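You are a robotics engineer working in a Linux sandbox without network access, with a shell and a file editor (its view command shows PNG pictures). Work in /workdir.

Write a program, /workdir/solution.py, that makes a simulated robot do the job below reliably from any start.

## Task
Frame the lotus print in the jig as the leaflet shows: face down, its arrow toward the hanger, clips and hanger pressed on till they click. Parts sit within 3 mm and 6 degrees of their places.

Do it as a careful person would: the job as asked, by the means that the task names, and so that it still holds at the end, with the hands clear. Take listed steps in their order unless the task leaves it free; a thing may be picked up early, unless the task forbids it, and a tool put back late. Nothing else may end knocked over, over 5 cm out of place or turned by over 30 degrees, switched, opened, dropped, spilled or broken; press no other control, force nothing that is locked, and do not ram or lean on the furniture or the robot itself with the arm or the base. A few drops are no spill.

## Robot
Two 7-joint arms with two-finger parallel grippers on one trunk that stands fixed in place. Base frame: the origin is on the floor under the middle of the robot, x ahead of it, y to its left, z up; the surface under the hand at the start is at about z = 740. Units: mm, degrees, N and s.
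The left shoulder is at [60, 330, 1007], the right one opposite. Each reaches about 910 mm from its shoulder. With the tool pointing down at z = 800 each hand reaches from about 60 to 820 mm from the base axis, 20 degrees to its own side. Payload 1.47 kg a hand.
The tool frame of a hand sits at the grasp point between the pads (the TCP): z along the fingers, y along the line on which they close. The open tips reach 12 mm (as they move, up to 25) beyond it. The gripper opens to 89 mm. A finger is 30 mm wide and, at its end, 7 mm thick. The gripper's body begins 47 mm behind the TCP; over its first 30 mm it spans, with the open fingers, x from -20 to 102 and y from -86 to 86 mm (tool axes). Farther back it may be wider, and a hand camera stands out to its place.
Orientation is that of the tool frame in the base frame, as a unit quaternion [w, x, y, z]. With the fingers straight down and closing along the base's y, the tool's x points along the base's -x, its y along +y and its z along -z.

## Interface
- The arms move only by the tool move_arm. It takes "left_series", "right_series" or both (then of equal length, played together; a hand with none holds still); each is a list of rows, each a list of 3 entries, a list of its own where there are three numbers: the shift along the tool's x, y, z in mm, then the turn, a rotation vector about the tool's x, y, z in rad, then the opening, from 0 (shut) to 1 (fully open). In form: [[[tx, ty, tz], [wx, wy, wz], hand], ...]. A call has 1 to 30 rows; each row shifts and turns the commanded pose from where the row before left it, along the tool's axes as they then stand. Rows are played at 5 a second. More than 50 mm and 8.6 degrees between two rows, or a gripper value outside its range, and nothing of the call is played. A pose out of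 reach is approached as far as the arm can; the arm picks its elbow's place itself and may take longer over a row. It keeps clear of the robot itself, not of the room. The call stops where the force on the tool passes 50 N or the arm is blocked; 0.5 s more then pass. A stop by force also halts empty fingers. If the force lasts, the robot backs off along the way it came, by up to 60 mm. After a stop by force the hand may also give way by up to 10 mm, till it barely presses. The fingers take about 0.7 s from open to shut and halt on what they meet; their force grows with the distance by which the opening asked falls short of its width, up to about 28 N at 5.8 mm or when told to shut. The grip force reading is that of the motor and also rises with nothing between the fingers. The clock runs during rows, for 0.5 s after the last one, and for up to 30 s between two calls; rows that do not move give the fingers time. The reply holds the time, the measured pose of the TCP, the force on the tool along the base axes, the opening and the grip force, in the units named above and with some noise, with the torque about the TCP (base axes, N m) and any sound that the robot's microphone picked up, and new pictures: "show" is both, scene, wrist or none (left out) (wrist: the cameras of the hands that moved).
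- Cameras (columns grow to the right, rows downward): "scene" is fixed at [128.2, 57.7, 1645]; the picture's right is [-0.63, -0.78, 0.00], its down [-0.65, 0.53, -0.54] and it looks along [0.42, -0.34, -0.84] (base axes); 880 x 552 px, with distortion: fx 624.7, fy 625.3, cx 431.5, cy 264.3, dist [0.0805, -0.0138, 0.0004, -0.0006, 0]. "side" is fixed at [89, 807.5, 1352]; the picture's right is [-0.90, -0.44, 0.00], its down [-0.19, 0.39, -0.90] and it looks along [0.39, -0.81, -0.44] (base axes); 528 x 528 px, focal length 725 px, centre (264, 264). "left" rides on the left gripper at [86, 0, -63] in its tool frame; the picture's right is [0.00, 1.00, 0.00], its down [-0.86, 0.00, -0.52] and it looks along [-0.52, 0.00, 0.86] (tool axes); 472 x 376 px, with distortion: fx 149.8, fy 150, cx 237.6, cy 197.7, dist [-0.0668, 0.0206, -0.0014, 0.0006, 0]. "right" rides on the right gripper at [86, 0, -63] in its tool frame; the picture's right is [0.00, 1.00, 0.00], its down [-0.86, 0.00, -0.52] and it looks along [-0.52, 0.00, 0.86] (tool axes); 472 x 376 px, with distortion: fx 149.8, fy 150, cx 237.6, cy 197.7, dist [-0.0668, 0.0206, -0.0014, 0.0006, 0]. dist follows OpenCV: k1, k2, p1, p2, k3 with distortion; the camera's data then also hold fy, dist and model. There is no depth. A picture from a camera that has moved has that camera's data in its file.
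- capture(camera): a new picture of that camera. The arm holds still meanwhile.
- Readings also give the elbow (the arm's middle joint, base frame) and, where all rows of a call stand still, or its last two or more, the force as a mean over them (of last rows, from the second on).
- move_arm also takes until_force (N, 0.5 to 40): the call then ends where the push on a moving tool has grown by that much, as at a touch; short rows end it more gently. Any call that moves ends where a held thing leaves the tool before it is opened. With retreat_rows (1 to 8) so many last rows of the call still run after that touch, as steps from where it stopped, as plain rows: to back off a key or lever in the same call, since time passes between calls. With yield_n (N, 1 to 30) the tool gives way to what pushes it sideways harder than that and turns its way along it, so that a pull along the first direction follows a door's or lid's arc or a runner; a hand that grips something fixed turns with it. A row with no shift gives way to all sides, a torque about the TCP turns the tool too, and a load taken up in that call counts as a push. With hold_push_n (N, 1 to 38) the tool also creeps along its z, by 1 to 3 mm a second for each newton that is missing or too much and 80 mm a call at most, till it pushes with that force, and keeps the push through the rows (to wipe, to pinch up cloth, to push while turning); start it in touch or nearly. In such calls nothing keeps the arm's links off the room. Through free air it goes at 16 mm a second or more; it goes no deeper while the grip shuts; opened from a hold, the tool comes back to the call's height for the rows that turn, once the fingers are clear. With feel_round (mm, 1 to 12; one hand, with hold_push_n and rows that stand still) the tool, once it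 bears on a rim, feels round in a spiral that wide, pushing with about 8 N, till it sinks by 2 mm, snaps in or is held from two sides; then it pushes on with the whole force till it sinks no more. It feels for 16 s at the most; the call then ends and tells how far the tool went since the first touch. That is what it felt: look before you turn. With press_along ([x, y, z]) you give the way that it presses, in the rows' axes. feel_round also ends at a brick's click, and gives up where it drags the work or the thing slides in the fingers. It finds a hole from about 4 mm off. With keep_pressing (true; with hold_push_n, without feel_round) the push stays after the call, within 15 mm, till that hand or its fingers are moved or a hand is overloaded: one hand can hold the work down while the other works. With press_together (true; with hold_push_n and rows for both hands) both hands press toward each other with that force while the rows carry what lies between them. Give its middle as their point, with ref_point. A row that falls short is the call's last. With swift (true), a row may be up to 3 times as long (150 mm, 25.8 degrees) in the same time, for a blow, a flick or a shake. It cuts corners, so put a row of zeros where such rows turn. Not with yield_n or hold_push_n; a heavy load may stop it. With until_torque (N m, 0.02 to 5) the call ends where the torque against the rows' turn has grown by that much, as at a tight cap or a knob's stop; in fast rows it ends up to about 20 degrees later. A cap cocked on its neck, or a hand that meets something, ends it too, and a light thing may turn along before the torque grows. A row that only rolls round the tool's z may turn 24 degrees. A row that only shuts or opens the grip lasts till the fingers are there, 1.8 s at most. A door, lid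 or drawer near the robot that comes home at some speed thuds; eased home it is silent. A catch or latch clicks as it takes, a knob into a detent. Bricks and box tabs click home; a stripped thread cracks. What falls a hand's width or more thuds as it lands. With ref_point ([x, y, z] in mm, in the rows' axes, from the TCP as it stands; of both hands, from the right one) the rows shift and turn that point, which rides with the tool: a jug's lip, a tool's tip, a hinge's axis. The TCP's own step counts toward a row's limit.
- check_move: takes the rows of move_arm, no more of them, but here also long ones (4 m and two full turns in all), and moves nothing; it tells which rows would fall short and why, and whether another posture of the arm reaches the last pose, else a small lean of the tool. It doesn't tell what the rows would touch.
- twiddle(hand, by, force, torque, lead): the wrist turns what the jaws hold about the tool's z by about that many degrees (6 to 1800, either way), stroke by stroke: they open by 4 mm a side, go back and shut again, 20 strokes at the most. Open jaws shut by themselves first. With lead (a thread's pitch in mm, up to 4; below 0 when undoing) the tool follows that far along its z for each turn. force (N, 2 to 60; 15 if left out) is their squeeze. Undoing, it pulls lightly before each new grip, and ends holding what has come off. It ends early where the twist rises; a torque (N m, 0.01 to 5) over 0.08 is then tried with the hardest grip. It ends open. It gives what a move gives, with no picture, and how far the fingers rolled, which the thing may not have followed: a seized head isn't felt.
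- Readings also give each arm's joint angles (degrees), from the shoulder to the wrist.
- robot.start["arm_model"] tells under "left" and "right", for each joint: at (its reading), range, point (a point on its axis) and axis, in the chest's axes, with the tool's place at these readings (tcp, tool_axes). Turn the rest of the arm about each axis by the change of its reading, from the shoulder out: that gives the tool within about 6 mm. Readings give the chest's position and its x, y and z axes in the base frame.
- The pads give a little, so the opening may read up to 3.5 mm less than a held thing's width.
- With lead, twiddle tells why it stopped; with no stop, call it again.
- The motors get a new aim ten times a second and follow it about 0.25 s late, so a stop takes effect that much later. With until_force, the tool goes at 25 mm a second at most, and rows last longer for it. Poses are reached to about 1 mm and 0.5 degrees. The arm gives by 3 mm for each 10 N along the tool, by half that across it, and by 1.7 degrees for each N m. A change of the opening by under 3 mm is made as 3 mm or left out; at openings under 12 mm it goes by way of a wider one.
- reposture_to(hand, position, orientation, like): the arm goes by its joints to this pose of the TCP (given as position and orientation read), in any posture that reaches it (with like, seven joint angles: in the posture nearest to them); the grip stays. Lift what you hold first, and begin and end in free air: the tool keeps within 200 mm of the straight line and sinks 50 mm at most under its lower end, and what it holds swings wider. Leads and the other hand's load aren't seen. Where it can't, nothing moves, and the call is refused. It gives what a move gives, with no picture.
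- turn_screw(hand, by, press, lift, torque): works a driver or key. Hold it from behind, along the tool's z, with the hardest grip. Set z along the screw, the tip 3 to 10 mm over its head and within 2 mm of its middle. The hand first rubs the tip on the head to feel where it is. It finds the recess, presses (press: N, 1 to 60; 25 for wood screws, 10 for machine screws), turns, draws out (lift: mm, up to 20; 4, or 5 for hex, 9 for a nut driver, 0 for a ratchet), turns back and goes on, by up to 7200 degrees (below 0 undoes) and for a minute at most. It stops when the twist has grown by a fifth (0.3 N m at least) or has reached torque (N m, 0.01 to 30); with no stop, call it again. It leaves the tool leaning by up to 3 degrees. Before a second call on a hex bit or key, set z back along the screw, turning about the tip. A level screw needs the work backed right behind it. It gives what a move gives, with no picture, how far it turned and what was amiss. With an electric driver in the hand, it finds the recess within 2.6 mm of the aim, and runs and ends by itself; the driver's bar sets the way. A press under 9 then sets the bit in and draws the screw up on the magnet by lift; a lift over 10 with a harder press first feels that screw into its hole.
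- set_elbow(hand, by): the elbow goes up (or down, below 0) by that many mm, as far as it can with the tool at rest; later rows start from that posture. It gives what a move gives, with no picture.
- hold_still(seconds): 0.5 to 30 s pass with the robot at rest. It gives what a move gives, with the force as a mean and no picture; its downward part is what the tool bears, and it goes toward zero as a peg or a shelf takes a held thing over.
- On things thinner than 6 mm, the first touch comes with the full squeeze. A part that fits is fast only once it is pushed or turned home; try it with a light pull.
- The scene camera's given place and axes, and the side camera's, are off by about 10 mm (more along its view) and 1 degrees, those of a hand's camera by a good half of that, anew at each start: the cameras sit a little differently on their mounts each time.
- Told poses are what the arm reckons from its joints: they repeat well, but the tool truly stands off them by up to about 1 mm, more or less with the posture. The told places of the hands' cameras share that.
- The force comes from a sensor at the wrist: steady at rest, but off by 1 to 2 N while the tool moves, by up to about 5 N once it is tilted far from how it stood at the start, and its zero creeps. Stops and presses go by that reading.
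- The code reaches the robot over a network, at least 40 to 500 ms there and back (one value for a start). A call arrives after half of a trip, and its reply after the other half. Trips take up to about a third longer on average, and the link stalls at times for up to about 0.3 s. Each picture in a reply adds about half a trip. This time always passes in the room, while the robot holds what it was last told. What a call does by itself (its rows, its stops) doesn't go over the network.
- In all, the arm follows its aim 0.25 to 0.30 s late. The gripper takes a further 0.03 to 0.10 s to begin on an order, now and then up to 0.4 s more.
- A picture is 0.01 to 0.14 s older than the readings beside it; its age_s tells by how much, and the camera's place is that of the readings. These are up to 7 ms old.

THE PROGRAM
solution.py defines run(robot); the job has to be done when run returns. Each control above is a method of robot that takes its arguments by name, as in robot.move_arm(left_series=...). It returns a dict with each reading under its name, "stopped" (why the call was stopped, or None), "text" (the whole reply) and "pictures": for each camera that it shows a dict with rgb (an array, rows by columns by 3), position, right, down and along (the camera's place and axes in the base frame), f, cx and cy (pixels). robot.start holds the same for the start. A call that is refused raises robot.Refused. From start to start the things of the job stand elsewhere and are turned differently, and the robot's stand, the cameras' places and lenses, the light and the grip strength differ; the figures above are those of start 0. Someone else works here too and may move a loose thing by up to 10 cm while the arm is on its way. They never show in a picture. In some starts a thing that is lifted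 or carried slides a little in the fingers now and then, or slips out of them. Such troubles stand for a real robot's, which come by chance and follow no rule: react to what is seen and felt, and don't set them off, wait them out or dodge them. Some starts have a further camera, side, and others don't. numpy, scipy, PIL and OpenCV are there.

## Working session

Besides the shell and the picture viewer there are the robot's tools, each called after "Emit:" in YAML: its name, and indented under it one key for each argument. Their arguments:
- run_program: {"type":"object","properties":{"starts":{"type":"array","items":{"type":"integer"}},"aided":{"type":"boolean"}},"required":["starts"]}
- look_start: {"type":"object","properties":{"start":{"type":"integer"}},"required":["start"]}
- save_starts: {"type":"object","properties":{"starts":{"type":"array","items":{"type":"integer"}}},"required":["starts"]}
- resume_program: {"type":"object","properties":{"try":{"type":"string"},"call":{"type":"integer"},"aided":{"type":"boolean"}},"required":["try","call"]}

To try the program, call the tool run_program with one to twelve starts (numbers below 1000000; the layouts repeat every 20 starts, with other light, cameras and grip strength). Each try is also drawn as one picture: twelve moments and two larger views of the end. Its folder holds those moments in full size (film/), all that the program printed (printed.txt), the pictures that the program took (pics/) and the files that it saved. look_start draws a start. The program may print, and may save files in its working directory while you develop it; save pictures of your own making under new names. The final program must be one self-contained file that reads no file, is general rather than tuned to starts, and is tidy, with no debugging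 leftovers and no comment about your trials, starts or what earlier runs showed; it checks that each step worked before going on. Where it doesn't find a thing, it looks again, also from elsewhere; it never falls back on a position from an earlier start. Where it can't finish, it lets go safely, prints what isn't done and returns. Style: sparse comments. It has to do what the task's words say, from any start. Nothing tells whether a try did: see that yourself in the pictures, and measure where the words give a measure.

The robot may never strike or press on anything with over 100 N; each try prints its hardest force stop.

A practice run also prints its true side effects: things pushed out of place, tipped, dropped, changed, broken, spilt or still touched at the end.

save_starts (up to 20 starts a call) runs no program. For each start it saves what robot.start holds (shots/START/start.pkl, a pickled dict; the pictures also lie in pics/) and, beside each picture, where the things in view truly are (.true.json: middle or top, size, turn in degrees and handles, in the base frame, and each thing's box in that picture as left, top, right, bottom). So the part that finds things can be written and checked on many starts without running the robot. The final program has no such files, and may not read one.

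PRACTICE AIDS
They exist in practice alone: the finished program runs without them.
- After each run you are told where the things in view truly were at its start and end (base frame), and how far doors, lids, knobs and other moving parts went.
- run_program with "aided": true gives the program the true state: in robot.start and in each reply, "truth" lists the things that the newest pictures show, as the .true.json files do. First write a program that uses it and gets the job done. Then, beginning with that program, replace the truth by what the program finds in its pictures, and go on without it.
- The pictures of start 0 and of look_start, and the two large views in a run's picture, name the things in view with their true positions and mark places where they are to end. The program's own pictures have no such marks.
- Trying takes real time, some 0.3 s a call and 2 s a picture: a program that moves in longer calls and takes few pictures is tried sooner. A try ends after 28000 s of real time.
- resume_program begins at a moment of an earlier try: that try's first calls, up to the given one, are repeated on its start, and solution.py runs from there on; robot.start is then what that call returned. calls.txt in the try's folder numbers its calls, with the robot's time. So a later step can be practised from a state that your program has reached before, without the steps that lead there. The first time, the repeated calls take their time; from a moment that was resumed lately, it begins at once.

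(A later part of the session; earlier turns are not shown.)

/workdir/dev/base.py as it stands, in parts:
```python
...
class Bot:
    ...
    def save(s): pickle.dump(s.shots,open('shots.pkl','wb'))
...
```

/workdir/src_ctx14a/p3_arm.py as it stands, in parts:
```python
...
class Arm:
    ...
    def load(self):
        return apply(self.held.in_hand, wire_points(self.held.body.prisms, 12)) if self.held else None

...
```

Emit:
run_program:
  starts: [140,141,142,143,144,145,146,147,148,149,150,152]

```text
start 140: the program ran to its end; ended at 1076 s after 489 calls; force stops 0; side effects: none; picture: runs/031_start140/film.png
truly, at the start (base frame, mm): green framing jig middle [558.0, -240.0, 750.0], turned -90.0 degrees; long frame bar middle [594.0, 140.0, 756.0], turned -2.0 degrees; pinned short frame bar middle [592.0, 74.0, 756.0], turned -2.0 degrees; long frame bar middle [513.0, 6.0, 756.0], turned -1.0 degrees; plain short frame bar middle [589.0, -58.0, 754.0], turned -2.0 degrees; clear pane middle [618.0, -546.0, 812.0], turned 90.0 degrees; cream window mount middle [618.0, -427.0, 811.0], turned 90.0 degrees; lotus print middle [618.0, -606.0, 811.0], turned 90.0 degrees; brown backing board middle [618.0, -485.0, 811.0], turned 174.0 degrees; red dovetail key middle [510.0, -455.0, 754.0], turned 0.0 degrees; red dovetail key middle [516.0, -515.0, 754.0], turned 87.0 degrees; red dovetail key middle [591.0, -460.0, 754.0], turned -160.0 degrees; red dovetail key middle [478.0, -372.0, 749.0], turned -122.0 degrees; black frame clip middle [422.0, -515.0, 755.0], turned 30.0 degrees; black frame clip middle [390.0, -444.0, 747.0], turned -176.0 degrees; black frame clip middle [561.0, -576.0, 755.0], turned -78.0 degrees
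truly, at the end (base frame, mm): green framing jig middle [558.0, -240.0, 750.0], turned -90.0 degrees; long frame bar middle [559.0, -164.0, 762.0], turned -180.0 degrees; pinned short frame bar middle [660.0, -239.0, 762.0], turned 90.0 degrees; long frame bar middle [558.0, -316.0, 762.0], turned 0.0 degrees; plain short frame bar middle [456.0, -240.0, 760.0], turned -90.0 degrees; clear pane middle [560.0, -242.0, 757.0], turned -90.0 degrees; cream window mount middle [557.0, -242.0, 760.0], turned -90.0 degrees; lotus print middle [559.0, -241.0, 762.0], turned -90.0 degrees; brown backing board middle [557.0, -241.0, 765.0], turned -90.0 degrees; red dovetail key middle [454.0, -161.0, 762.0], turned 43.0 degrees; red dovetail key middle [454.0, -319.0, 762.0], turned -44.0 degrees; red dovetail key middle [663.0, -161.0, 762.0], turned 135.0 degrees; red dovetail key middle [662.0, -319.0, 762.0], turned 48.0 degrees; black frame clip middle [514.0, -173.0, 775.0], turned -179.0 degrees; black frame clip middle [604.0, -173.0, 775.0], turned -180.0 degrees; black frame clip middle [604.0, -307.0, 775.0], turned -2.0 degrees
far bar the pinned short bar slipped out of the fingers
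far bar the pinned short bar is not where it was
far left clip the clip slipped out of the fingers
The print is framed.

start 141: the program ran to its end; ended at 931 s after 450 calls; force stops 0; side effects: none; picture: runs/031_start141/film.png
truly, at the start (base frame, mm): green framing jig middle [508.0, -290.0, 750.0], turned -90.0 degrees; long frame bar middle [506.0, 93.0, 756.0], turned -3.0 degrees; pinned short frame bar middle [502.0, 27.0, 756.0], turned -3.0 degrees; long frame bar middle [498.0, -39.0, 756.0], turned -3.0 degrees; plain short frame bar middle [495.0, -105.0, 754.0], turned -3.0 degrees; clear pane middle [568.0, -597.0, 812.0], turned 90.0 degrees; cream window mount middle [568.0, -477.0, 811.0], turned 90.0 degrees; lotus print middle [568.0, -657.0, 811.0], turned 90.0 degrees; brown backing board middle [568.0, -535.0, 811.0], turned 174.0 degrees; red dovetail key middle [434.0, -566.0, 754.0], turned 43.0 degrees; red dovetail key middle [527.0, -619.0, 754.0], turned -1.0 degrees; red dovetail key middle [373.0, -559.0, 754.0], turned 0.0 degrees; red dovetail key middle [334.0, -534.0, 746.0], turned -109.0 degrees; black frame clip middle [395.0, -431.0, 747.0], turned -90.0 degrees; black frame clip middle [438.0, -475.0, 755.0], turned 126.0 degrees; black frame clip middle [342.0, -647.0, 747.0], turned -172.0 degrees
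truly, at the end (base frame, mm): green framing jig middle [508.0, -290.0, 750.0], turned -90.0 degrees; long frame bar middle [507.0, -215.0, 762.0], turned -180.0 degrees; pinned short frame bar middle [609.0, -291.0, 762.0], turned 90.0 degrees; long frame bar middle [508.0, -367.0, 762.0], turned 0.0 degrees; plain short frame bar middle [406.0, -291.0, 760.0], turned -90.0 degrees; clear pane middle [508.0, -292.0, 757.0], turned -90.0 degrees; cream window mount middle [508.0, -292.0, 760.0], turned -90.0 degrees; lotus print middle [508.0, -292.0, 762.0], turned -90.0 degrees; brown backing board middle [507.0, -292.0, 765.0], turned -90.0 degrees; red dovetail key middle [403.0, -212.0, 762.0], turned -135.0 degrees; red dovetail key middle [611.0, -212.0, 762.0], turned 136.0 degrees; red dovetail key middle [612.0, -369.0, 762.0], turned 46.0 degrees; red dovetail key middle [403.0, -370.0, 762.0], turned -41.0 degrees; black frame clip middle [463.0, -357.0, 775.0], turned -1.0 degrees; black frame clip middle [552.0, -224.0, 775.0], turned -179.0 degrees; black frame clip middle [462.0, -225.0, 775.0], turned 180.0 degrees
The print is framed.

start 142: the program ran to its end; ended at 880 s after 385 calls; force stops 0; side effects: none; picture: runs/031_start142/film.png
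truly, at the start (base frame, mm): green framing jig middle [608.0, -290.0, 750.0], turned -90.0 degrees; long frame bar middle [664.0, 97.0, 756.0], turned -9.0 degrees; pinned short frame bar middle [639.0, 31.0, 756.0], turned 172.0 degrees; long frame bar middle [643.0, -34.0, 756.0], turned -9.0 degrees; plain short frame bar middle [633.0, -99.0, 754.0], turned -9.0 degrees; clear pane middle [668.0, -596.0, 812.0], turned 90.0 degrees; cream window mount middle [668.0, -476.0, 811.0], turned 90.0 degrees; lotus print middle [668.0, -656.0, 811.0], turned 90.0 degrees; brown backing board middle [668.0, -535.0, 811.0], turned 176.0 degrees; red dovetail key middle [538.0, -612.0, 754.0], turned -108.0 degrees; red dovetail key middle [489.0, -607.0, 754.0], turned -28.0 degrees; red dovetail key middle [451.0, -516.0, 754.0], turned -161.0 degrees; red dovetail key middle [512.0, -472.0, 754.0], turned -91.0 degrees; black frame clip middle [552.0, -445.0, 755.0], turned 67.0 degrees; black frame clip middle [529.0, -512.0, 755.0], turned -90.0 degrees; black frame clip middle [441.0, -649.0, 747.0], turned -172.0 degrees
truly, at the end (base frame, mm): green framing jig middle [608.0, -290.0, 750.0], turned -90.0 degrees; long frame bar middle [607.0, -214.0, 762.0], turned -180.0 degrees; pinned short frame bar middle [709.0, -291.0, 762.0], turned 90.0 degrees; long frame bar middle [609.0, -367.0, 762.0], turned 0.0 degrees; plain short frame bar middle [506.0, -290.0, 760.0], turned -90.0 degrees; clear pane middle [609.0, -292.0, 757.0], turned -90.0 degrees; cream window mount middle [607.0, -292.0, 760.0], turned -90.0 degrees; lotus print middle [609.0, -292.0, 762.0], turned -90.0 degrees; brown backing board middle [608.0, -291.0, 765.0], turned -90.0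 degrees; red dovetail key middle [503.0, -211.0, 762.0], turned -138.0 degrees; red dovetail key middle [504.0, -369.0, 762.0], turned 136.0 degrees; red dovetail key middle [711.0, -211.0, 762.0], turned -45.0 degrees; red dovetail key middle [712.0, -369.0, 762.0], turned 46.0 degrees; black frame clip middle [562.0, -224.0, 775.0], turned 180.0 degrees; black frame clip middle [654.0, -357.0, 775.0], turned 0.0 degrees; black frame clip middle [564.0, -357.0, 775.0], turned 0.0 degrees
The print is framed.

start 143: the program ran to its end; ended at 1139 s after 504 calls; force stops 0; side effects: none; picture: runs/031_start143/film.png
truly, at the start (base frame, mm): green framing jig middle [558.0, -190.0, 750.0], turned -90.0 degrees; long frame bar middle [560.0, 196.0, 756.0], turned 10.0 degrees; pinned short frame bar middle [571.0, 131.0, 756.0], turned 10.0 degrees; long frame bar middle [582.0, 66.0, 756.0], turned 10.0 degrees; plain short frame bar middle [562.0, -5.0, 754.0], turned -171.0 degrees; clear pane middle [589.0, -498.0, 812.0], turned 88.0 degrees; cream window mount middle [594.0, -378.0, 811.0], turned 88.0 degrees; lotus print middle [587.0, -558.0, 811.0], turned 88.0 degrees; brown backing board middle [592.0, -437.0, 811.0], turned 175.0 degrees; red dovetail key middle [418.0, -315.0, 746.0], turned 169.0 degrees; red dovetail key middle [398.0, -520.0, 754.0], turned -87.0 degrees; red dovetail key middle [458.0, -457.0, 754.0], turned -21.0 degrees; red dovetail key middle [573.0, -408.0, 754.0], turned 107.0 degrees; black frame clip middle [446.0, -376.0, 755.0], turned 75.0 degrees; black frame clip middle [507.0, -341.0, 755.0], turned -67.0 degrees; black frame clip middle [463.0, -419.0, 755.0], turned 105.0 degrees
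truly, at the end (base frame, mm): green framing jig middle [558.0, -190.0, 750.0], turned -90.0 degrees; long frame bar middle [558.0, -114.0, 762.0], turned -179.0 degrees; pinned short frame bar middle [659.0, -189.0, 762.0], turned 90.0 degrees; long frame bar middle [559.0, -266.0, 762.0], turned 0.0 degrees; plain short frame bar middle [457.0, -191.0, 760.0], turned -90.0 degrees; clear pane middle [559.0, -191.0, 757.0], turned -90.0 degrees; cream window mount middle [557.0, -192.0, 760.0], turned -90.0 degrees; lotus print middle [558.0, -191.0, 762.0], turned -90.0 degrees; brown backing board middle [557.0, -191.0, 765.0], turned -90.0 degrees; red dovetail key middle [455.0, -269.0, 762.0], turned 138.0 degrees; red dovetail key middle [453.0, -112.0, 762.0], turned -136.0 degrees; red dovetail key middle [663.0, -268.0, 762.0], turned -130.0 degrees; red dovetail key middle [662.0, -110.0, 762.0], turned 138.0 degrees; black frame clip middle [513.0, -124.0, 775.0], turned -179.0 degrees; black frame clip middle [514.0, -257.0, 775.0], turned -1.0 degrees; black frame clip middle [603.0, -124.0, 775.0], turned 180.0 degrees
The print is framed.

start 144: the program ran to its end; ended at 1022 s after 465 calls; force stops 0; side effects: none; picture: runs/031_start144/film.png
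truly, at the start (base frame, mm): green framing jig middle [508.0, -190.0, 750.0], turned -90.0 degrees; long frame bar middle [497.0, 191.0, 756.0], turned -8.0 degrees; pinned short frame bar middle [488.0, 126.0, 756.0], turned -8.0 degrees; long frame bar middle [478.0, 61.0, 756.0], turned -8.0 degrees; plain short frame bar middle [469.0, -5.0, 754.0], turned -8.0 degrees; clear pane middle [568.0, -497.0, 812.0], turned 90.0 degrees; cream window mount middle [568.0, -377.0, 811.0], turned 90.0 degrees; lotus print middle [568.0, -557.0, 811.0], turned 90.0 degrees; brown backing board middle [568.0, -435.0, 811.0], turned 175.0 degrees; red dovetail key middle [354.0, -377.0, 754.0], turned 135.0 degrees; red dovetail key middle [371.0, -331.0, 746.0], turned -16.0 degrees; red dovetail key middle [452.0, -331.0, 746.0], turned -175.0 degrees; red dovetail key middle [388.0, -543.0, 754.0], turned 11.0 degrees; black frame clip middle [354.0, -418.0, 755.0], turned -156.0 degrees; black frame clip middle [576.0, -408.0, 755.0], turned 84.0 degrees; black frame clip middle [448.0, -468.0, 755.0], turned -159.0 degrees
truly, at the end (base frame, mm): green framing jig middle [508.0, -190.0, 750.0], turned -90.0 degrees; long frame bar middle [508.0, -114.0, 762.0], turned 180.0 degrees; pinned short frame bar middle [609.0, -191.0, 762.0], turned 90.0 degrees; long frame bar middle [507.0, -266.0, 762.0], turned 0.0 degrees; plain short frame bar middle [406.0, -191.0, 760.0], turned -90.0 degrees; clear pane middle [508.0, -191.0, 757.0], turned -91.0 degrees; cream window mount middle [506.0, -191.0, 760.0], turned -90.0 degrees; lotus print middle [509.0, -191.0, 762.0], turned -90.0 degrees; brown backing board middle [506.0, -191.0, 765.0], turned -90.0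 degrees; red dovetail key middle [404.0, -112.0, 762.0], turned 44.0 degrees; red dovetail key middle [612.0, -112.0, 762.0], turned -47.0 degrees; red dovetail key middle [612.0, -269.0, 762.0], turned 41.0 degrees; red dovetail key middle [403.0, -269.0, 762.0], turned 137.0 degrees; black frame clip middle [463.0, -124.0, 775.0], turned 179.0 degrees; black frame clip middle [552.0, -257.0, 775.0], turned -2.0 degrees; black frame clip middle [462.0, -256.0, 775.0], turned -1.0 degrees
pane the pane does not lie flat in the rebate
mount the mount slipped out of the fingers
near right clip the clip slipped out of the fingers
The print is framed.

start 145: the program ran to its end; ended at 1033 s after 466 calls; force stops 0; side effects: none; picture: runs/031_start145/film.png
truly, at the start (base frame, mm): green framing jig middle [558.0, -240.0, 750.0], turned -90.0 degrees; long frame bar middle [544.0, 127.0, 756.0], turned -4.0 degrees; pinned short frame bar middle [539.0, 61.0, 756.0], turned -4.0 degrees; long frame bar middle [534.0, -5.0, 756.0], turned -4.0 degrees; plain short frame bar middle [529.0, -71.0, 754.0], turned -4.0 degrees; clear pane middle [618.0, -546.0, 812.0], turned 90.0 degrees; cream window mount middle [618.0, -427.0, 811.0], turned 90.0 degrees; lotus print middle [618.0, -606.0, 811.0], turned 90.0 degrees; brown backing board middle [618.0, -485.0, 811.0], turned 178.0 degrees; red dovetail key middle [426.0, -391.0, 754.0], turned -179.0 degrees; red dovetail key middle [522.0, -577.0, 754.0], turned -133.0 degrees; red dovetail key middle [378.0, -468.0, 746.0], turned -78.0 degrees; red dovetail key middle [572.0, -396.0, 754.0], turned 128.0 degrees; black frame clip middle [465.0, -438.0, 755.0], turned -80.0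 degrees; black frame clip middle [505.0, -467.0, 755.0], turned 167.0 degrees; black frame clip middle [372.0, -558.0, 746.0], turned 112.0 degrees
truly, at the end (base frame, mm): green framing jig middle [558.0, -240.0, 750.0], turned -90.0 degrees; long frame bar middle [557.0, -165.0, 762.0], turned -180.0 degrees; pinned short frame bar middle [658.0, -240.0, 762.0], turned 90.0 degrees; long frame bar middle [558.0, -316.0, 762.0], turned 0.0 degrees; plain short frame bar middle [456.0, -240.0, 760.0], turned -90.0 degrees; clear pane middle [558.0, -242.0, 757.0], turned -90.0 degrees; cream window mount middle [556.0, -242.0, 760.0], turned -90.0 degrees; lotus print middle [557.0, -242.0, 762.0], turned -90.0 degrees; brown backing board middle [557.0, -241.0, 765.0], turned -90.0 degrees; red dovetail key middle [453.0, -162.0, 762.0], turned -136.0 degrees; red dovetail key middle [661.0, -162.0, 762.0], turned -44.0 degrees; red dovetail key middle [454.0, -319.0, 762.0], turned -42.0 degrees; red dovetail key middle [662.0, -319.0, 762.0], turned -132.0 degrees; black frame clip middle [604.0, -307.0, 775.0], turned -1.0 degrees; black frame clip middle [602.0, -174.0, 775.0], turned -179.0 degrees; black frame clip middle [513.0, -307.0, 775.0], turned 0.0 degrees
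left bar the long bar slipped out of the fingers
The print is framed.

start 146: the program ran to its end; ended at 1362 s after 536 calls; force stops 0; side effects: none; picture: runs/031_start146/film.png
truly, at the start (base frame, mm): green framing jig middle [558.0, -190.0, 750.0], turned -90.0 degrees; long frame bar middle [569.0, 194.0, 756.0], turned -4.0 degrees; pinned short frame bar middle [564.0, 128.0, 756.0], turned -4.0 degrees; long frame bar middle [559.0, 62.0, 756.0], turned -4.0 degrees; plain short frame bar middle [554.0, -4.0, 754.0], turned -4.0 degrees; clear pane middle [618.0, -497.0, 812.0], turned 90.0 degrees; cream window mount middle [618.0, -377.0, 811.0], turned 90.0 degrees; lotus print middle [618.0, -557.0, 811.0], turned 90.0 degrees; brown backing board middle [618.0, -435.0, 811.0], turned 176.0 degrees; red dovetail key middle [451.0, -413.0, 754.0], turned -32.0 degrees; red dovetail key middle [390.0, -361.0, 746.0], turned -85.0 degrees; red dovetail key middle [440.0, -352.0, 754.0], turned -90.0 degrees; red dovetail key middle [554.0, -459.0, 754.0], turned -172.0 degrees; black frame clip middle [403.0, -542.0, 755.0], turned -158.0 degrees; black frame clip middle [485.0, -319.0, 746.0], turned -1.0 degrees; black frame clip middle [501.0, -412.0, 755.0], turned 140.0 degrees
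truly, at the end (base frame, mm): green framing jig middle [558.0, -190.0, 750.0], turned -90.0 degrees; long frame bar middle [557.0, -114.0, 762.0], turned -180.0 degrees; pinned short frame bar middle [659.0, -190.0, 762.0], turned 90.0 degrees; long frame bar middle [557.0, -266.0, 762.0], turned 0.0 degrees; plain short frame bar middle [456.0, -190.0, 760.0], turned -90.0 degrees; clear pane middle [557.0, -192.0, 757.0], turned -90.0 degrees; cream window mount middle [559.0, -192.0, 760.0], turned -90.0 degrees; lotus print middle [559.0, -192.0, 762.0], turned -90.0 degrees; brown backing board middle [556.0, -191.0, 765.0], turned -90.0 degrees; red dovetail key middle [661.0, -269.0, 762.0], turned -136.0 degrees; red dovetail key middle [453.0, -269.0, 762.0], turned -46.0 degrees; red dovetail key middle [453.0, -112.0, 762.0], turned 46.0 degrees; red dovetail key middle [661.0, -111.0, 762.0], turned -43.0 degrees; black frame clip middle [512.0, -123.0, 775.0], turned 179.0 degrees; black frame clip middle [602.0, -257.0, 775.0], turned 1.0 degrees; black frame clip middle [602.0, -123.0, 775.0], turned -180.0 degrees
near left key the key slipped out of the fingers
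far right key the key is not where it was
far right key the key slipped out of the fingers
far right key the key was missed by the fingers
far right key the key slipped out of the fingers
print the print slipped out of the fingers
The print is framed.

start 147: the program ran to its end; ended at 1207 s after 504 calls; force stops 0; side effects: none; picture: runs/031_start147/film.png
truly, at the start (base frame, mm): green framing jig middle [508.0, -190.0, 750.0], turned -90.0 degrees; long frame bar middle [485.0, 188.0, 756.0], turned 8.0 degrees; pinned short frame bar middle [494.0, 123.0, 756.0], turned 8.0 degrees; long frame bar middle [503.0, 57.0, 756.0], turned 8.0 degrees; plain short frame bar middle [534.0, -1.0, 754.0], turned 2.0 degrees; clear pane middle [568.0, -497.0, 812.0], turned 90.0 degrees; cream window mount middle [568.0, -377.0, 811.0], turned 90.0 degrees; lotus print middle [568.0, -557.0, 811.0], turned 90.0 degrees; brown backing board middle [568.0, -435.0, 811.0], turned 178.0 degrees; red dovetail key middle [420.0, -418.0, 754.0], turned 126.0 degrees; red dovetail key middle [334.0, -362.0, 749.0], turned 148.0 degrees; red dovetail key middle [560.0, -405.0, 754.0], turned -79.0 degrees; red dovetail key middle [514.0, -405.0, 754.0], turned -135.0 degrees; black frame clip middle [429.0, -365.0, 755.0], turned -90.0 degrees; black frame clip middle [460.0, -317.0, 746.0], turned -36.0 degrees; black frame clip middle [502.0, -338.0, 755.0], turned -35.0 degrees
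truly, at the end (base frame, mm): green framing jig middle [508.0, -190.0, 750.0], turned -90.0 degrees; long frame bar middle [508.0, -113.0, 762.0], turned -180.0 degrees; pinned short frame bar middle [610.0, -189.0, 762.0], turned 90.0 degrees; long frame bar middle [508.0, -266.0, 762.0], turned 0.0 degrees; plain short frame bar middle [406.0, -190.0, 760.0], turned -90.0 degrees; clear pane middle [509.0, -192.0, 757.0], turned -90.0 degrees; cream window mount middle [508.0, -192.0, 760.0], turned -90.0 degrees; lotus print middle [507.0, -192.0, 762.0], turned -90.0 degrees; brown backing board middle [507.0, -191.0, 765.0], turned -90.0 degrees; red dovetail key middle [404.0, -269.0, 762.0], turned -44.0 degrees; red dovetail key middle [404.0, -111.0, 762.0], turned 44.0 degrees; red dovetail key middle [612.0, -268.0, 762.0], turned -133.0 degrees; red dovetail key middle [612.0, -110.0, 762.0], turned 136.0 degrees; black frame clip middle [553.0, -257.0, 775.0], turned -1.0 degrees; black frame clip middle [463.0, -257.0, 775.0], turned 0.0 degrees; black frame clip middle [553.0, -123.0, 775.0], turned -179.0 degrees
The print is framed.

start 148: the program ran to its end; ended at 1018 s after 467 calls; force stops 0; side effects: none; picture: runs/031_start148/film.png
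truly, at the start (base frame, mm): green framing jig middle [504.0, -335.0, 750.0], turned 83.0 degrees; long frame bar middle [525.0, 46.0, 756.0], turned 4.0 degrees; pinned short frame bar middle [529.0, -20.0, 756.0], turned 4.0 degrees; long frame bar middle [533.0, -86.0, 756.0], turned 4.0 degrees; plain short frame bar middle [538.0, -152.0, 754.0], turned 4.0 degrees; clear pane middle [618.0, -647.0, 812.0], turned 90.0 degrees; cream window mount middle [618.0, -527.0, 811.0], turned 90.0 degrees; lotus print middle [618.0, -707.0, 811.0], turned 90.0 degrees; brown backing board middle [618.0, -585.0, 811.0], turned 177.0 degrees; red dovetail key middle [483.0, -589.0, 754.0], turned -34.0 degrees; red dovetail key middle [533.0, -613.0, 754.0], turned 51.0 degrees; red dovetail key middle [451.0, -629.0, 754.0], turned 178.0 degrees; red dovetail key middle [389.0, -634.0, 750.0], turned 34.0 degrees; black frame clip middle [468.0, -498.0, 755.0], turned 138.0 degrees; black frame clip middle [493.0, -552.0, 755.0], turned 115.0 degrees; black frame clip middle [404.0, -571.0, 755.0], turned 11.0 degrees
truly, at the end (base frame, mm): green framing jig middle [504.0, -335.0, 750.0], turned 83.0 degrees; long frame bar middle [513.0, -259.0, 762.0], turned 173.0 degrees; pinned short frame bar middle [605.0, -347.0, 762.0], turned 83.0 degrees; long frame bar middle [495.0, -411.0, 762.0], turned -7.0 degrees; plain short frame bar middle [403.0, -321.0, 760.0], turned -97.0 degrees; clear pane middle [505.0, -337.0, 757.0], turned -97.0 degrees; cream window mount middle [504.0, -337.0, 760.0], turned -97.0 degrees; lotus print middle [503.0, -336.0, 762.0], turned -97.0 degrees; brown backing board middle [504.0, -336.0, 765.0], turned -97.0 degrees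; red dovetail key middle [410.0, -243.0, 762.0], turned -144.0 degrees; red dovetail key middle [617.0, -269.0, 762.0], turned -51.0 degrees; red dovetail key middle [597.0, -426.0, 762.0], turned 39.0 degrees; red dovetail key middle [391.0, -400.0, 762.0], turned 127.0 degrees; black frame clip middle [467.0, -263.0, 775.0], turned 171.0 degrees; black frame clip middle [557.0, -274.0, 775.0], turned 174.0 degrees; black frame clip middle [451.0, -396.0, 775.0], turned -7.0 degrees
The print is framed.

start 149: the program ran to its end; ended at 1037 s after 444 calls; force stops 0; side effects: none; picture: runs/031_start149/film.png
truly, at the start (base frame, mm): green framing jig middle [458.0, -290.0, 750.0], turned -90.0 degrees; long frame bar middle [471.0, 78.0, 756.0], turned 5.0 degrees; pinned short frame bar middle [458.0, 1.0, 756.0], turned 6.0 degrees; long frame bar middle [483.0, -53.0, 756.0], turned 5.0 degrees; plain short frame bar middle [489.0, -119.0, 754.0], turned 5.0 degrees; clear pane middle [508.0, -617.0, 812.0], turned 87.0 degrees; cream window mount middle [515.0, -497.0, 811.0], turned 87.0 degrees; lotus print middle [505.0, -677.0, 811.0], turned 87.0 degrees; brown backing board middle [512.0, -556.0, 811.0], turned 172.0 degrees; red dovetail key middle [415.0, -515.0, 754.0], turned -67.0 degrees; red dovetail key middle [393.0, -612.0, 754.0], turned -104.0 degrees; red dovetail key middle [316.0, -569.0, 754.0], turned -3.0 degrees; red dovetail key middle [451.0, -435.0, 746.0], turned 173.0 degrees; black frame clip middle [376.0, -478.0, 755.0], turned -93.0 degrees; black frame clip middle [374.0, -525.0, 755.0], turned -93.0 degrees; black frame clip middle [310.0, -603.0, 755.0], turned -99.0 degrees
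truly, at the end (base frame, mm): green framing jig middle [458.0, -290.0, 750.0], turned -90.0 degrees; long frame bar middle [458.0, -214.0, 762.0], turned -180.0 degrees; pinned short frame bar middle [559.0, -290.0, 762.0], turned 90.0 degrees; long frame bar middle [458.0, -366.0, 762.0], turned 0.0 degrees; plain short frame bar middle [356.0, -291.0, 760.0], turned -90.0 degrees; clear pane middle [459.0, -292.0, 757.0], turned -90.0 degrees; cream window mount middle [458.0, -292.0, 760.0], turned -90.0 degrees; lotus print middle [459.0, -292.0, 762.0], turned -90.0 degrees; brown backing board middle [458.0, -291.0, 765.0], turned -90.0 degrees; red dovetail key middle [562.0, -211.0, 762.0], turned 135.0 degrees; red dovetail key middle [354.0, -369.0, 762.0], turned 139.0 degrees; red dovetail key middle [354.0, -212.0, 762.0], turned 43.0 degrees; red dovetail key middle [562.0, -369.0, 762.0], turned 48.0 degrees; black frame clip middle [413.0, -224.0, 775.0], turned 179.0 degrees; black frame clip middle [503.0, -357.0, 775.0], turned 0.0 degrees; black frame clip middle [413.0, -357.0, 775.0], turned 0.0 degrees
left bar the long bar slipped out of the fingers
The print is framed.

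start 150: the program ran to its end; ended at 1151 s after 541 calls; force stops 0; side effects: none; picture: runs/031_start150/film.png
truly, at the start (base frame, mm): green framing jig middle [508.0, -190.0, 750.0], turned -90.0 degrees; long frame bar middle [494.0, 183.0, 756.0], turned -6.0 degrees; pinned short frame bar middle [487.0, 117.0, 756.0], turned -6.0 degrees; long frame bar middle [480.0, 51.0, 756.0], turned -6.0 degrees; plain short frame bar middle [472.0, -14.0, 754.0], turned -6.0 degrees; clear pane middle [568.0, -497.0, 812.0], turned 90.0 degrees; cream window mount middle [568.0, -377.0, 811.0], turned 90.0 degrees; lotus print middle [568.0, -557.0, 811.0], turned 90.0 degrees; brown backing board middle [568.0, -435.0, 811.0], turned 175.0 degrees; red dovetail key middle [338.0, -366.0, 746.0], turned -13.0 degrees; red dovetail key middle [406.0, -416.0, 754.0], turned 6.0 degrees; red dovetail key middle [373.0, -459.0, 754.0], turned 0.0 degrees; red dovetail key middle [378.0, -380.0, 754.0], turned 121.0 degrees; black frame clip middle [477.0, -318.0, 746.0], turned -24.0 degrees; black frame clip middle [552.0, -328.0, 746.0], turned -9.0 degrees; black frame clip middle [378.0, -522.0, 755.0], turned 72.0 degrees
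truly, at the end (base frame, mm): green framing jig middle [508.0, -190.0, 750.0], turned -90.0 degrees; long frame bar middle [508.0, -113.0, 762.0], turned -180.0 degrees; pinned short frame bar middle [609.0, -188.0, 762.0], turned 90.0 degrees; long frame bar middle [507.0, -266.0, 762.0], turned 0.0 degrees; plain short frame bar middle [406.0, -189.0, 760.0], turned -90.0 degrees; clear pane middle [507.0, -191.0, 757.0], turned -90.0 degrees; cream window mount middle [507.0, -191.0, 760.0], turned -90.0 degrees; lotus print middle [508.0, -191.0, 762.0], turned -90.0 degrees; brown backing board middle [507.0, -191.0, 765.0], turned -90.0 degrees; red dovetail key middle [403.0, -268.0, 762.0], turned -48.0 degrees; red dovetail key middle [612.0, -268.0, 762.0], turned 47.0 degrees; red dovetail key middle [404.0, -110.0, 762.0], turned 43.0 degrees; red dovetail key middle [612.0, -110.0, 762.0], turned 135.0 degrees; black frame clip middle [553.0, -122.0, 775.0], turned 179.0 degrees; black frame clip middle [463.0, -256.0, 775.0], turned -2.0 degrees; black frame clip middle [463.0, -123.0, 775.0], turned 180.0 degrees
near left clip the clip was missed by the fingers
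The print is framed.

start 152: the program ran to its end; ended at 1318 s after 666 calls; force stops 0; side effects: none; picture: runs/031_start152/film.png
truly, at the start (base frame, mm): green framing jig middle [508.0, -240.0, 750.0], turned -90.0 degrees; long frame bar middle [518.0, 140.0, 756.0], turned -9.0 degrees; pinned short frame bar middle [507.0, 75.0, 756.0], turned -9.0 degrees; long frame bar middle [544.0, -13.0, 756.0], turned -8.0 degrees; plain short frame bar middle [493.0, -66.0, 754.0], turned 167.0 degrees; clear pane middle [551.0, -545.0, 812.0], turned 89.0 degrees; cream window mount middle [552.0, -425.0, 811.0], turned 89.0 degrees; lotus print middle [550.0, -605.0, 811.0], turned 89.0 degrees; brown backing board middle [552.0, -484.0, 811.0], turned 177.0 degrees; red dovetail key middle [534.0, -378.0, 746.0], turned -16.0 degrees; red dovetail key middle [443.0, -454.0, 754.0], turned -147.0 degrees; red dovetail key middle [502.0, -508.0, 754.0], turned -164.0 degrees; red dovetail key middle [376.0, -423.0, 754.0], turned 156.0 degrees; black frame clip middle [362.0, -505.0, 755.0], turned -152.0 degrees; black frame clip middle [402.0, -364.0, 746.0], turned 20.0 degrees; black frame clip middle [421.0, -532.0, 755.0], turned -57.0 degrees
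truly, at the end (base frame, mm): green framing jig middle [508.0, -240.0, 750.0], turned -90.0 degrees; long frame bar middle [507.0, -165.0, 762.0], turned 180.0 degrees; pinned short frame bar middle [609.0, -242.0, 762.0], turned 90.0 degrees; long frame bar middle [508.0, -317.0, 762.0], turned 0.0 degrees; plain short frame bar middle [406.0, -241.0, 760.0], turned -90.0 degrees; clear pane middle [509.0, -242.0, 757.0], turned -90.0 degrees; cream window mount middle [507.0, -242.0, 760.0], turned -90.0 degrees; lotus print middle [508.0, -242.0, 762.0], turned -90.0 degrees; brown backing board middle [507.0, -242.0, 765.0], turned -90.0 degrees; red dovetail key middle [403.0, -319.0, 762.0], turned -43.0 degrees; red dovetail key middle [612.0, -320.0, 762.0], turned -138.0 degrees; red dovetail key middle [611.0, -163.0, 762.0], turned 136.0 degrees; red dovetail key middle [403.0, -162.0, 762.0], turned 44.0 degrees; black frame clip middle [462.0, -174.0, 775.0], turned 179.0 degrees; black frame clip middle [552.0, -175.0, 775.0], turned 180.0 degrees; black frame clip middle [553.0, -307.0, 775.0], turned -1.0 degrees
near right key the key does not find its place
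far left clip the clip was missed by the fingers
far left clip the clip was missed by the fingers
far left clip the clip slipped out of the fingers
The print is framed.
```

View /workdir/runs/031_start152/film.png

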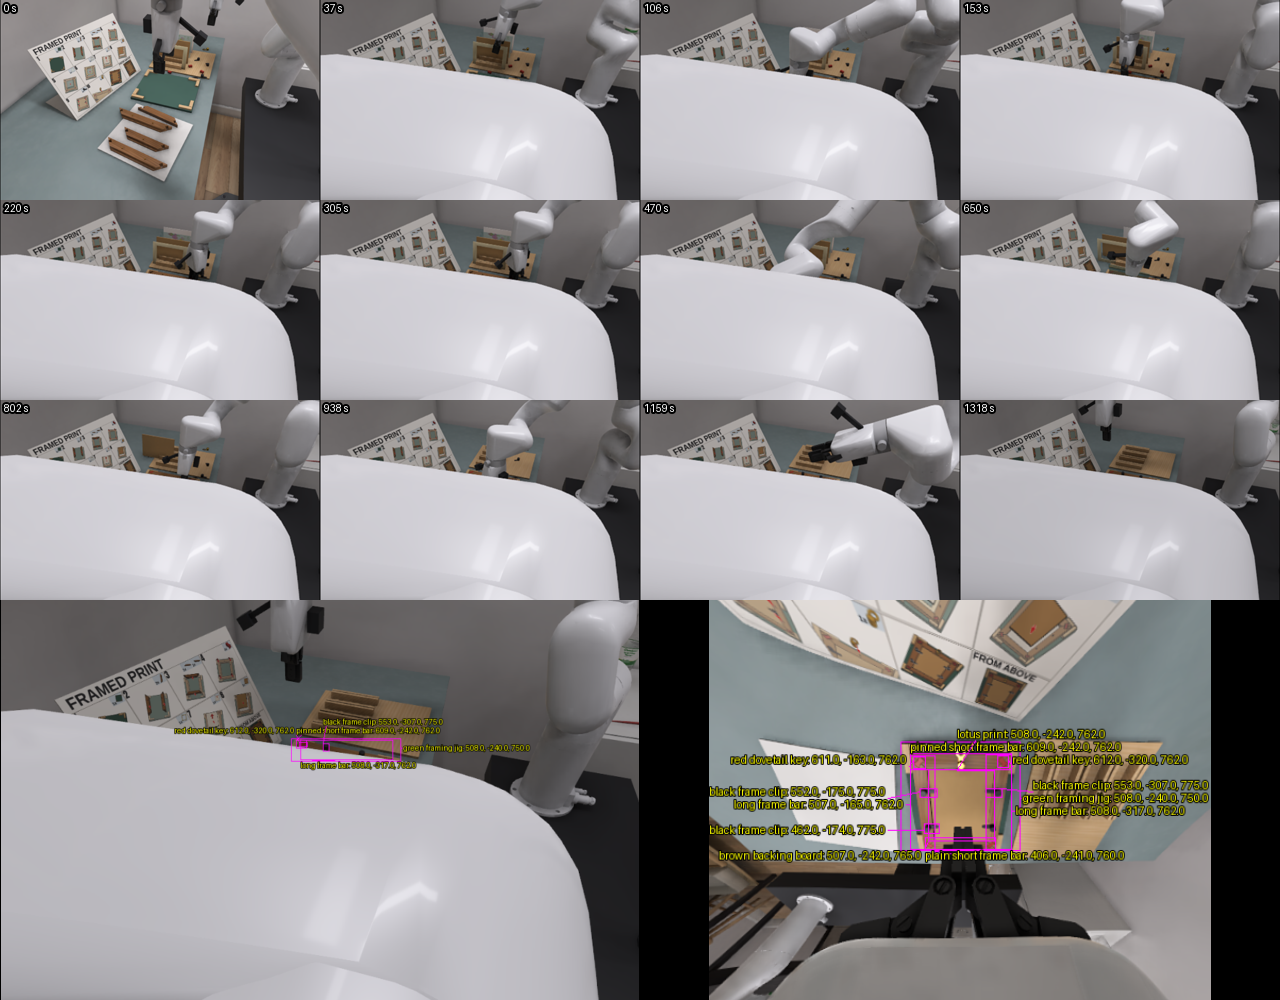

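```bash
cd /workdir; ls runs/031_start152 runs/031_start152/film; ls runs/031_start152/pics | tail -6; tail -4 runs/031_start152/calls.txt | cut -c1-250; cat runs/031_start152/pics/$(ls runs/031_start152/pics | grep json | tail -1) | head -c 700; cat dev/ends.py
```

```text
runs/031_start152:
calls.txt
film
film.png
pics
printed.txt
solution.py

runs/031_start152/film:
00_0s.png
01_37s.png
02_106s.png
03_153s.png
04_220s.png
05_305s.png
06_470s.png
07_650s.png
08_802s.png
09_938s.png
10_1159s.png
11_1318s.png
705_right.json
705_right.png
713_right.json
713_right.png
714_right.json
714_right.png
663 1313.5 s move_arm
664 1314.5 s move_arm
665 1315.8 s move_arm
666 1318.4 s move_arm
{"position": [634.4, -223.4, 880.0], "right": [0.7063, -0.7079, 0.0022], "down": [-0.6611, -0.6587, 0.3593], "along": [-0.2528, -0.2553, -0.9332], "f": 149.8, "cx": 237.6, "cy": 197.7, "fy": 150.0, "dist": [-0.0668, 0.0206, -0.0014, 0.0006, 0], "model": "radial", "age_s": 0.12}import sys; sys.path.insert(0,'/workdir/dev')
exec(open('/workdir/dev/lib.py').read())
ims=[]
for r in sorted(glob.glob('/workdir/runs/%s_start*'%sys.argv[1])):
    f=sorted(glob.glob(r+'/views/*.pkl'))[-1]
    p,w,tag,truth,*more=pickle.load(open(f,'rb')); st=more[1]; v=View(p,more[0],w,st['lens'])
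    pts=grid(st['jig']@shift(z=22),(-145,145),(-120,120),0.75)[::-1,::-1]
    uv=v.project(pts).astype(np.float32)
    ims.append(label(cv2.remap(v.rgb,uv[...,0],uv[...,1],cv2.INTER_CUBIC),os.path.basename(r)))
montage(ims,4,'/tmp/v.png')
```

```bash
cd /workdir && cat > dev/ends2.py <<'EOF'
import sys, glob, json, os, numpy as np, cv2
from PIL import Image
ims=[]
for r in sorted(glob.glob('/workdir/runs/%s_start*'%sys.argv[1])):
    film=np.array(Image.open(r+'/film.png').convert('RGB'))[600:,640:]
    m=(film[...,0]>200)&(film[...,1]<70)&(film[...,2]>200)
    ys,xs=np.nonzero(m[100:290,230:410]); cx,cy=int(np.median(xs))+230,int((ys.min()+ys.max())/2)+100
    a=cv2.resize(film[cy-70:cy+70,cx-75:cx+75],(320,298),interpolation=cv2.INTER_CUBIC)
    f=sorted(glob.glob(r+'/pics/*_right.png'),key=lambda s:int(os.path.basename(s).split('_')[0]))[-1]
    im=np.array(Image.open(f).convert('RGB')); b=cv2.resize(im[90:330,107:365],(320,298),interpolation=cv2.INTER_CUBIC)
    t=np.ascontiguousarray(np.concatenate([a,b],1)); cv2.putText(t,os.path.basename(r),(4,14),0,0.5,(0,255,255),1); ims.append(t)
while len(ims)%3: ims.append(ims[0]*0)
Image.fromarray(np.concatenate([np.concatenate(ims[i:i+3],1) for i in range(0,len(ims),3)])).save('/tmp/v.png')
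EOF
python3 dev/ends2.py 031
```

```text
(no output)
```

View /tmp/v.png

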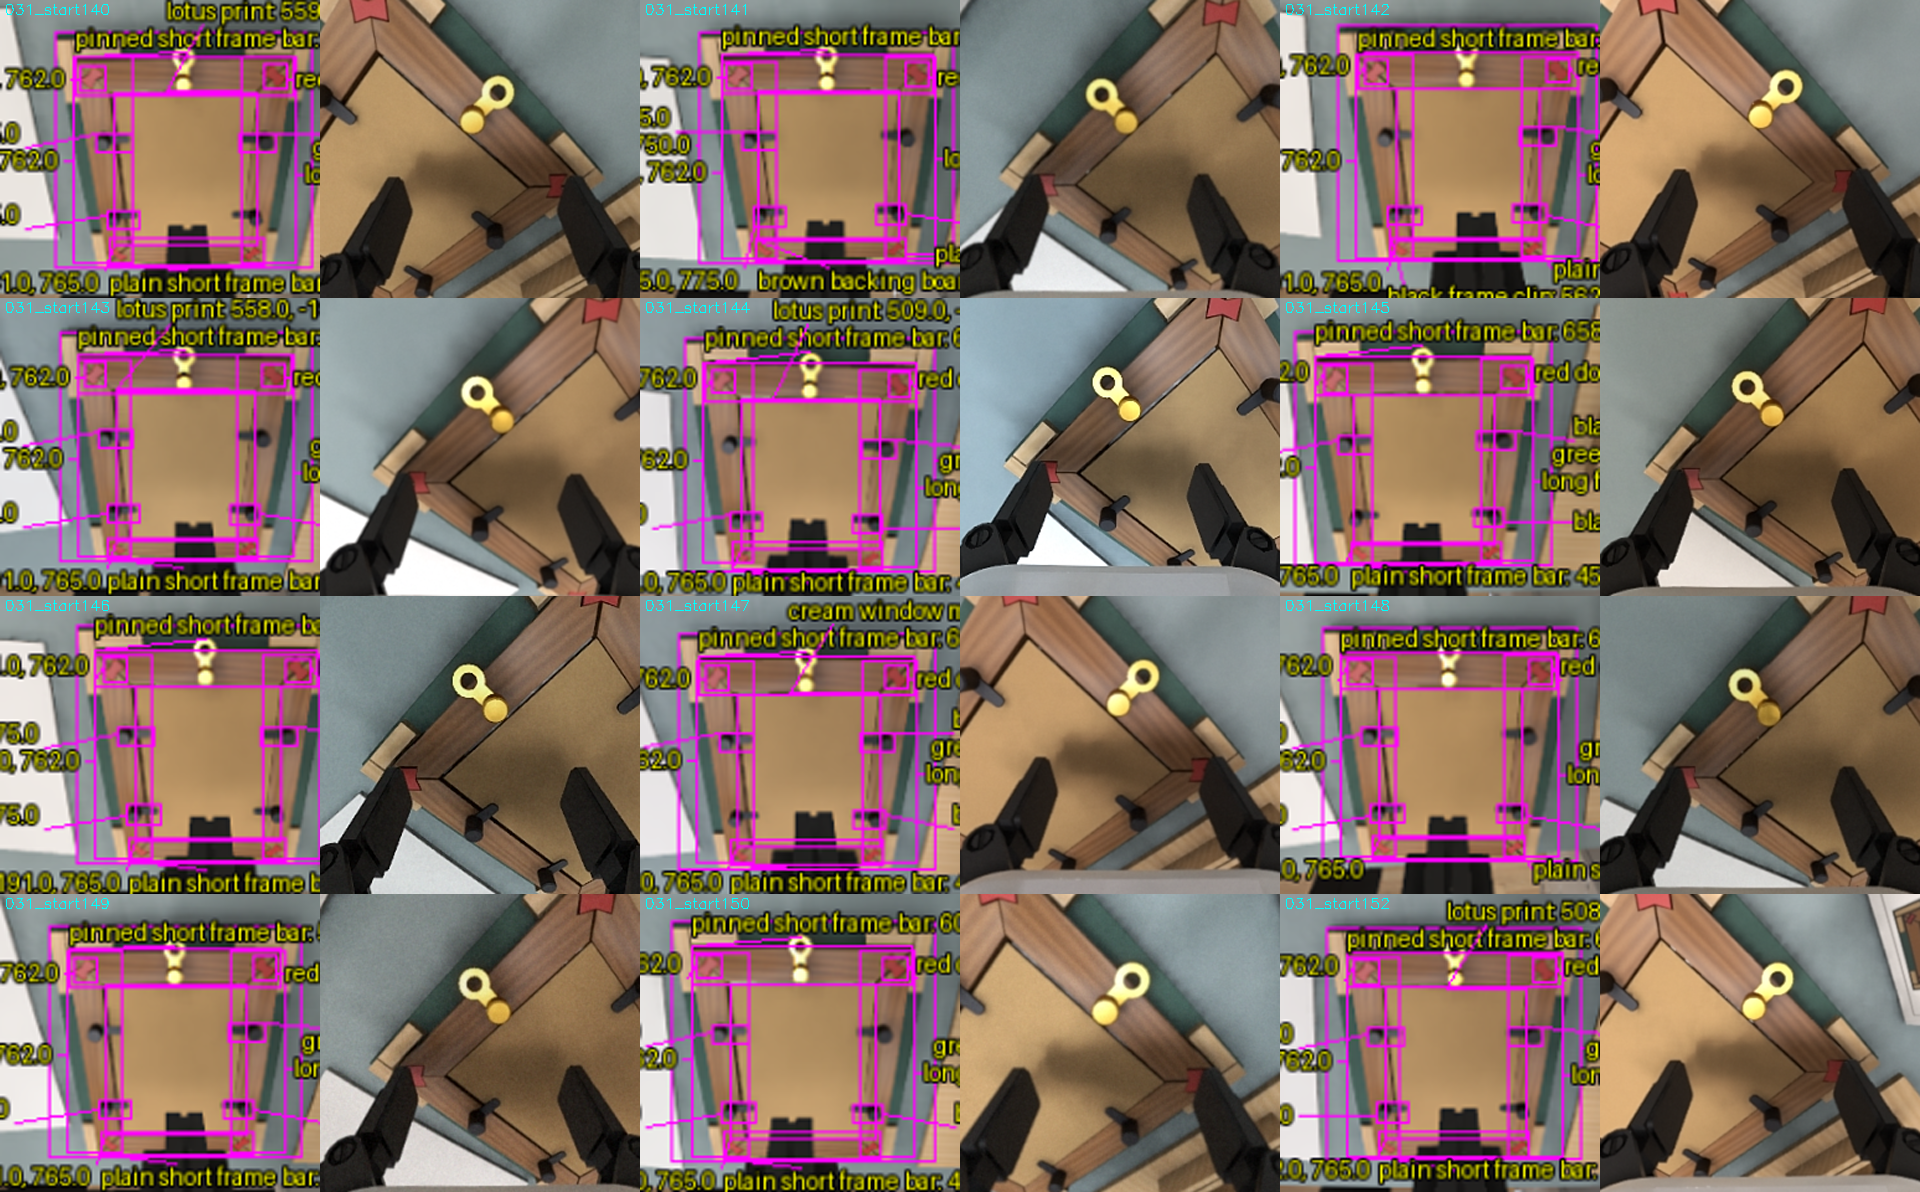

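```bash
cd /workdir && f=$(ls shots/*/pics/*scene*.true.json | head -1); python3 -c "
import json,sys
d=json.load(open('$f'))
for t in (d if isinstance(d,list) else d.get('things',d))[:9]: print(json.dumps(t)[:260])"
```

```text
{"name": "green framing jig", "centre": [558.0, -240.0, 750.0], "size": [223.0, 274.0, 20.0], "yaw": -90.0, "tilt": 0, "foot_top_z": [740.0, 760.0], "box": [325, 185, 517, 378]}
{"name": "long frame bar", "centre": [594.0, 140.0, 756.0], "size": [236.0, 34.0, 21.0], "yaw": -2.0, "tilt": 0, "foot_top_z": [746.0, 767.0], "box": [145, 330, 235, 461]}
{"name": "pinned short frame bar", "centre": [592.0, 74.0, 756.0], "size": [185.0, 34.0, 21.0], "yaw": -2.0, "tilt": 0, "foot_top_z": [746.0, 767.0], "box": [196, 319, 268, 416]}
{"name": "long frame bar", "centre": [513.0, 6.0, 756.0], "size": [236.0, 34.0, 21.0], "yaw": -1.0, "tilt": 0, "foot_top_z": [746.0, 767.0], "box": [259, 336, 350, 443]}
{"name": "plain short frame bar", "centre": [589.0, -58.0, 754.0], "size": [185.0, 34.0, 16.0], "yaw": -2.0, "tilt": 0, "foot_top_z": [746.0, 762.0], "box": [293, 316, 347, 363]}
{"name": "clear pane", "centre": [618.0, -546.0, 812.0], "size": [127.0, 178.0, 3.0], "yaw": 90.0, "tilt": 92, "foot_top_z": [748.0, 875.0], "box": [491, 79, 572, 190]}
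{"name": "cream window mount", "centre": [618.0, -427.0, 811.0], "size": [127.0, 178.0, 2.0], "yaw": 90.0, "tilt": 92, "foot_top_z": [748.0, 875.0], "box": [439, 111, 516, 226]}
{"name": "lotus print", "centre": [618.0, -606.0, 811.0], "size": [127.0, 178.0, 2.0], "yaw": 90.0, "tilt": 92, "foot_top_z": [748.0, 875.0], "box": [511, 62, 599, 174]}
{"name": "brown backing board", "centre": [618.0, -485.0, 811.0], "size": [127.0, 178.0, 4.0], "yaw": 174.0, "tilt": 90, "foot_top_z": [748.0, 875.0], "box": [463, 95, 544, 209]}
```

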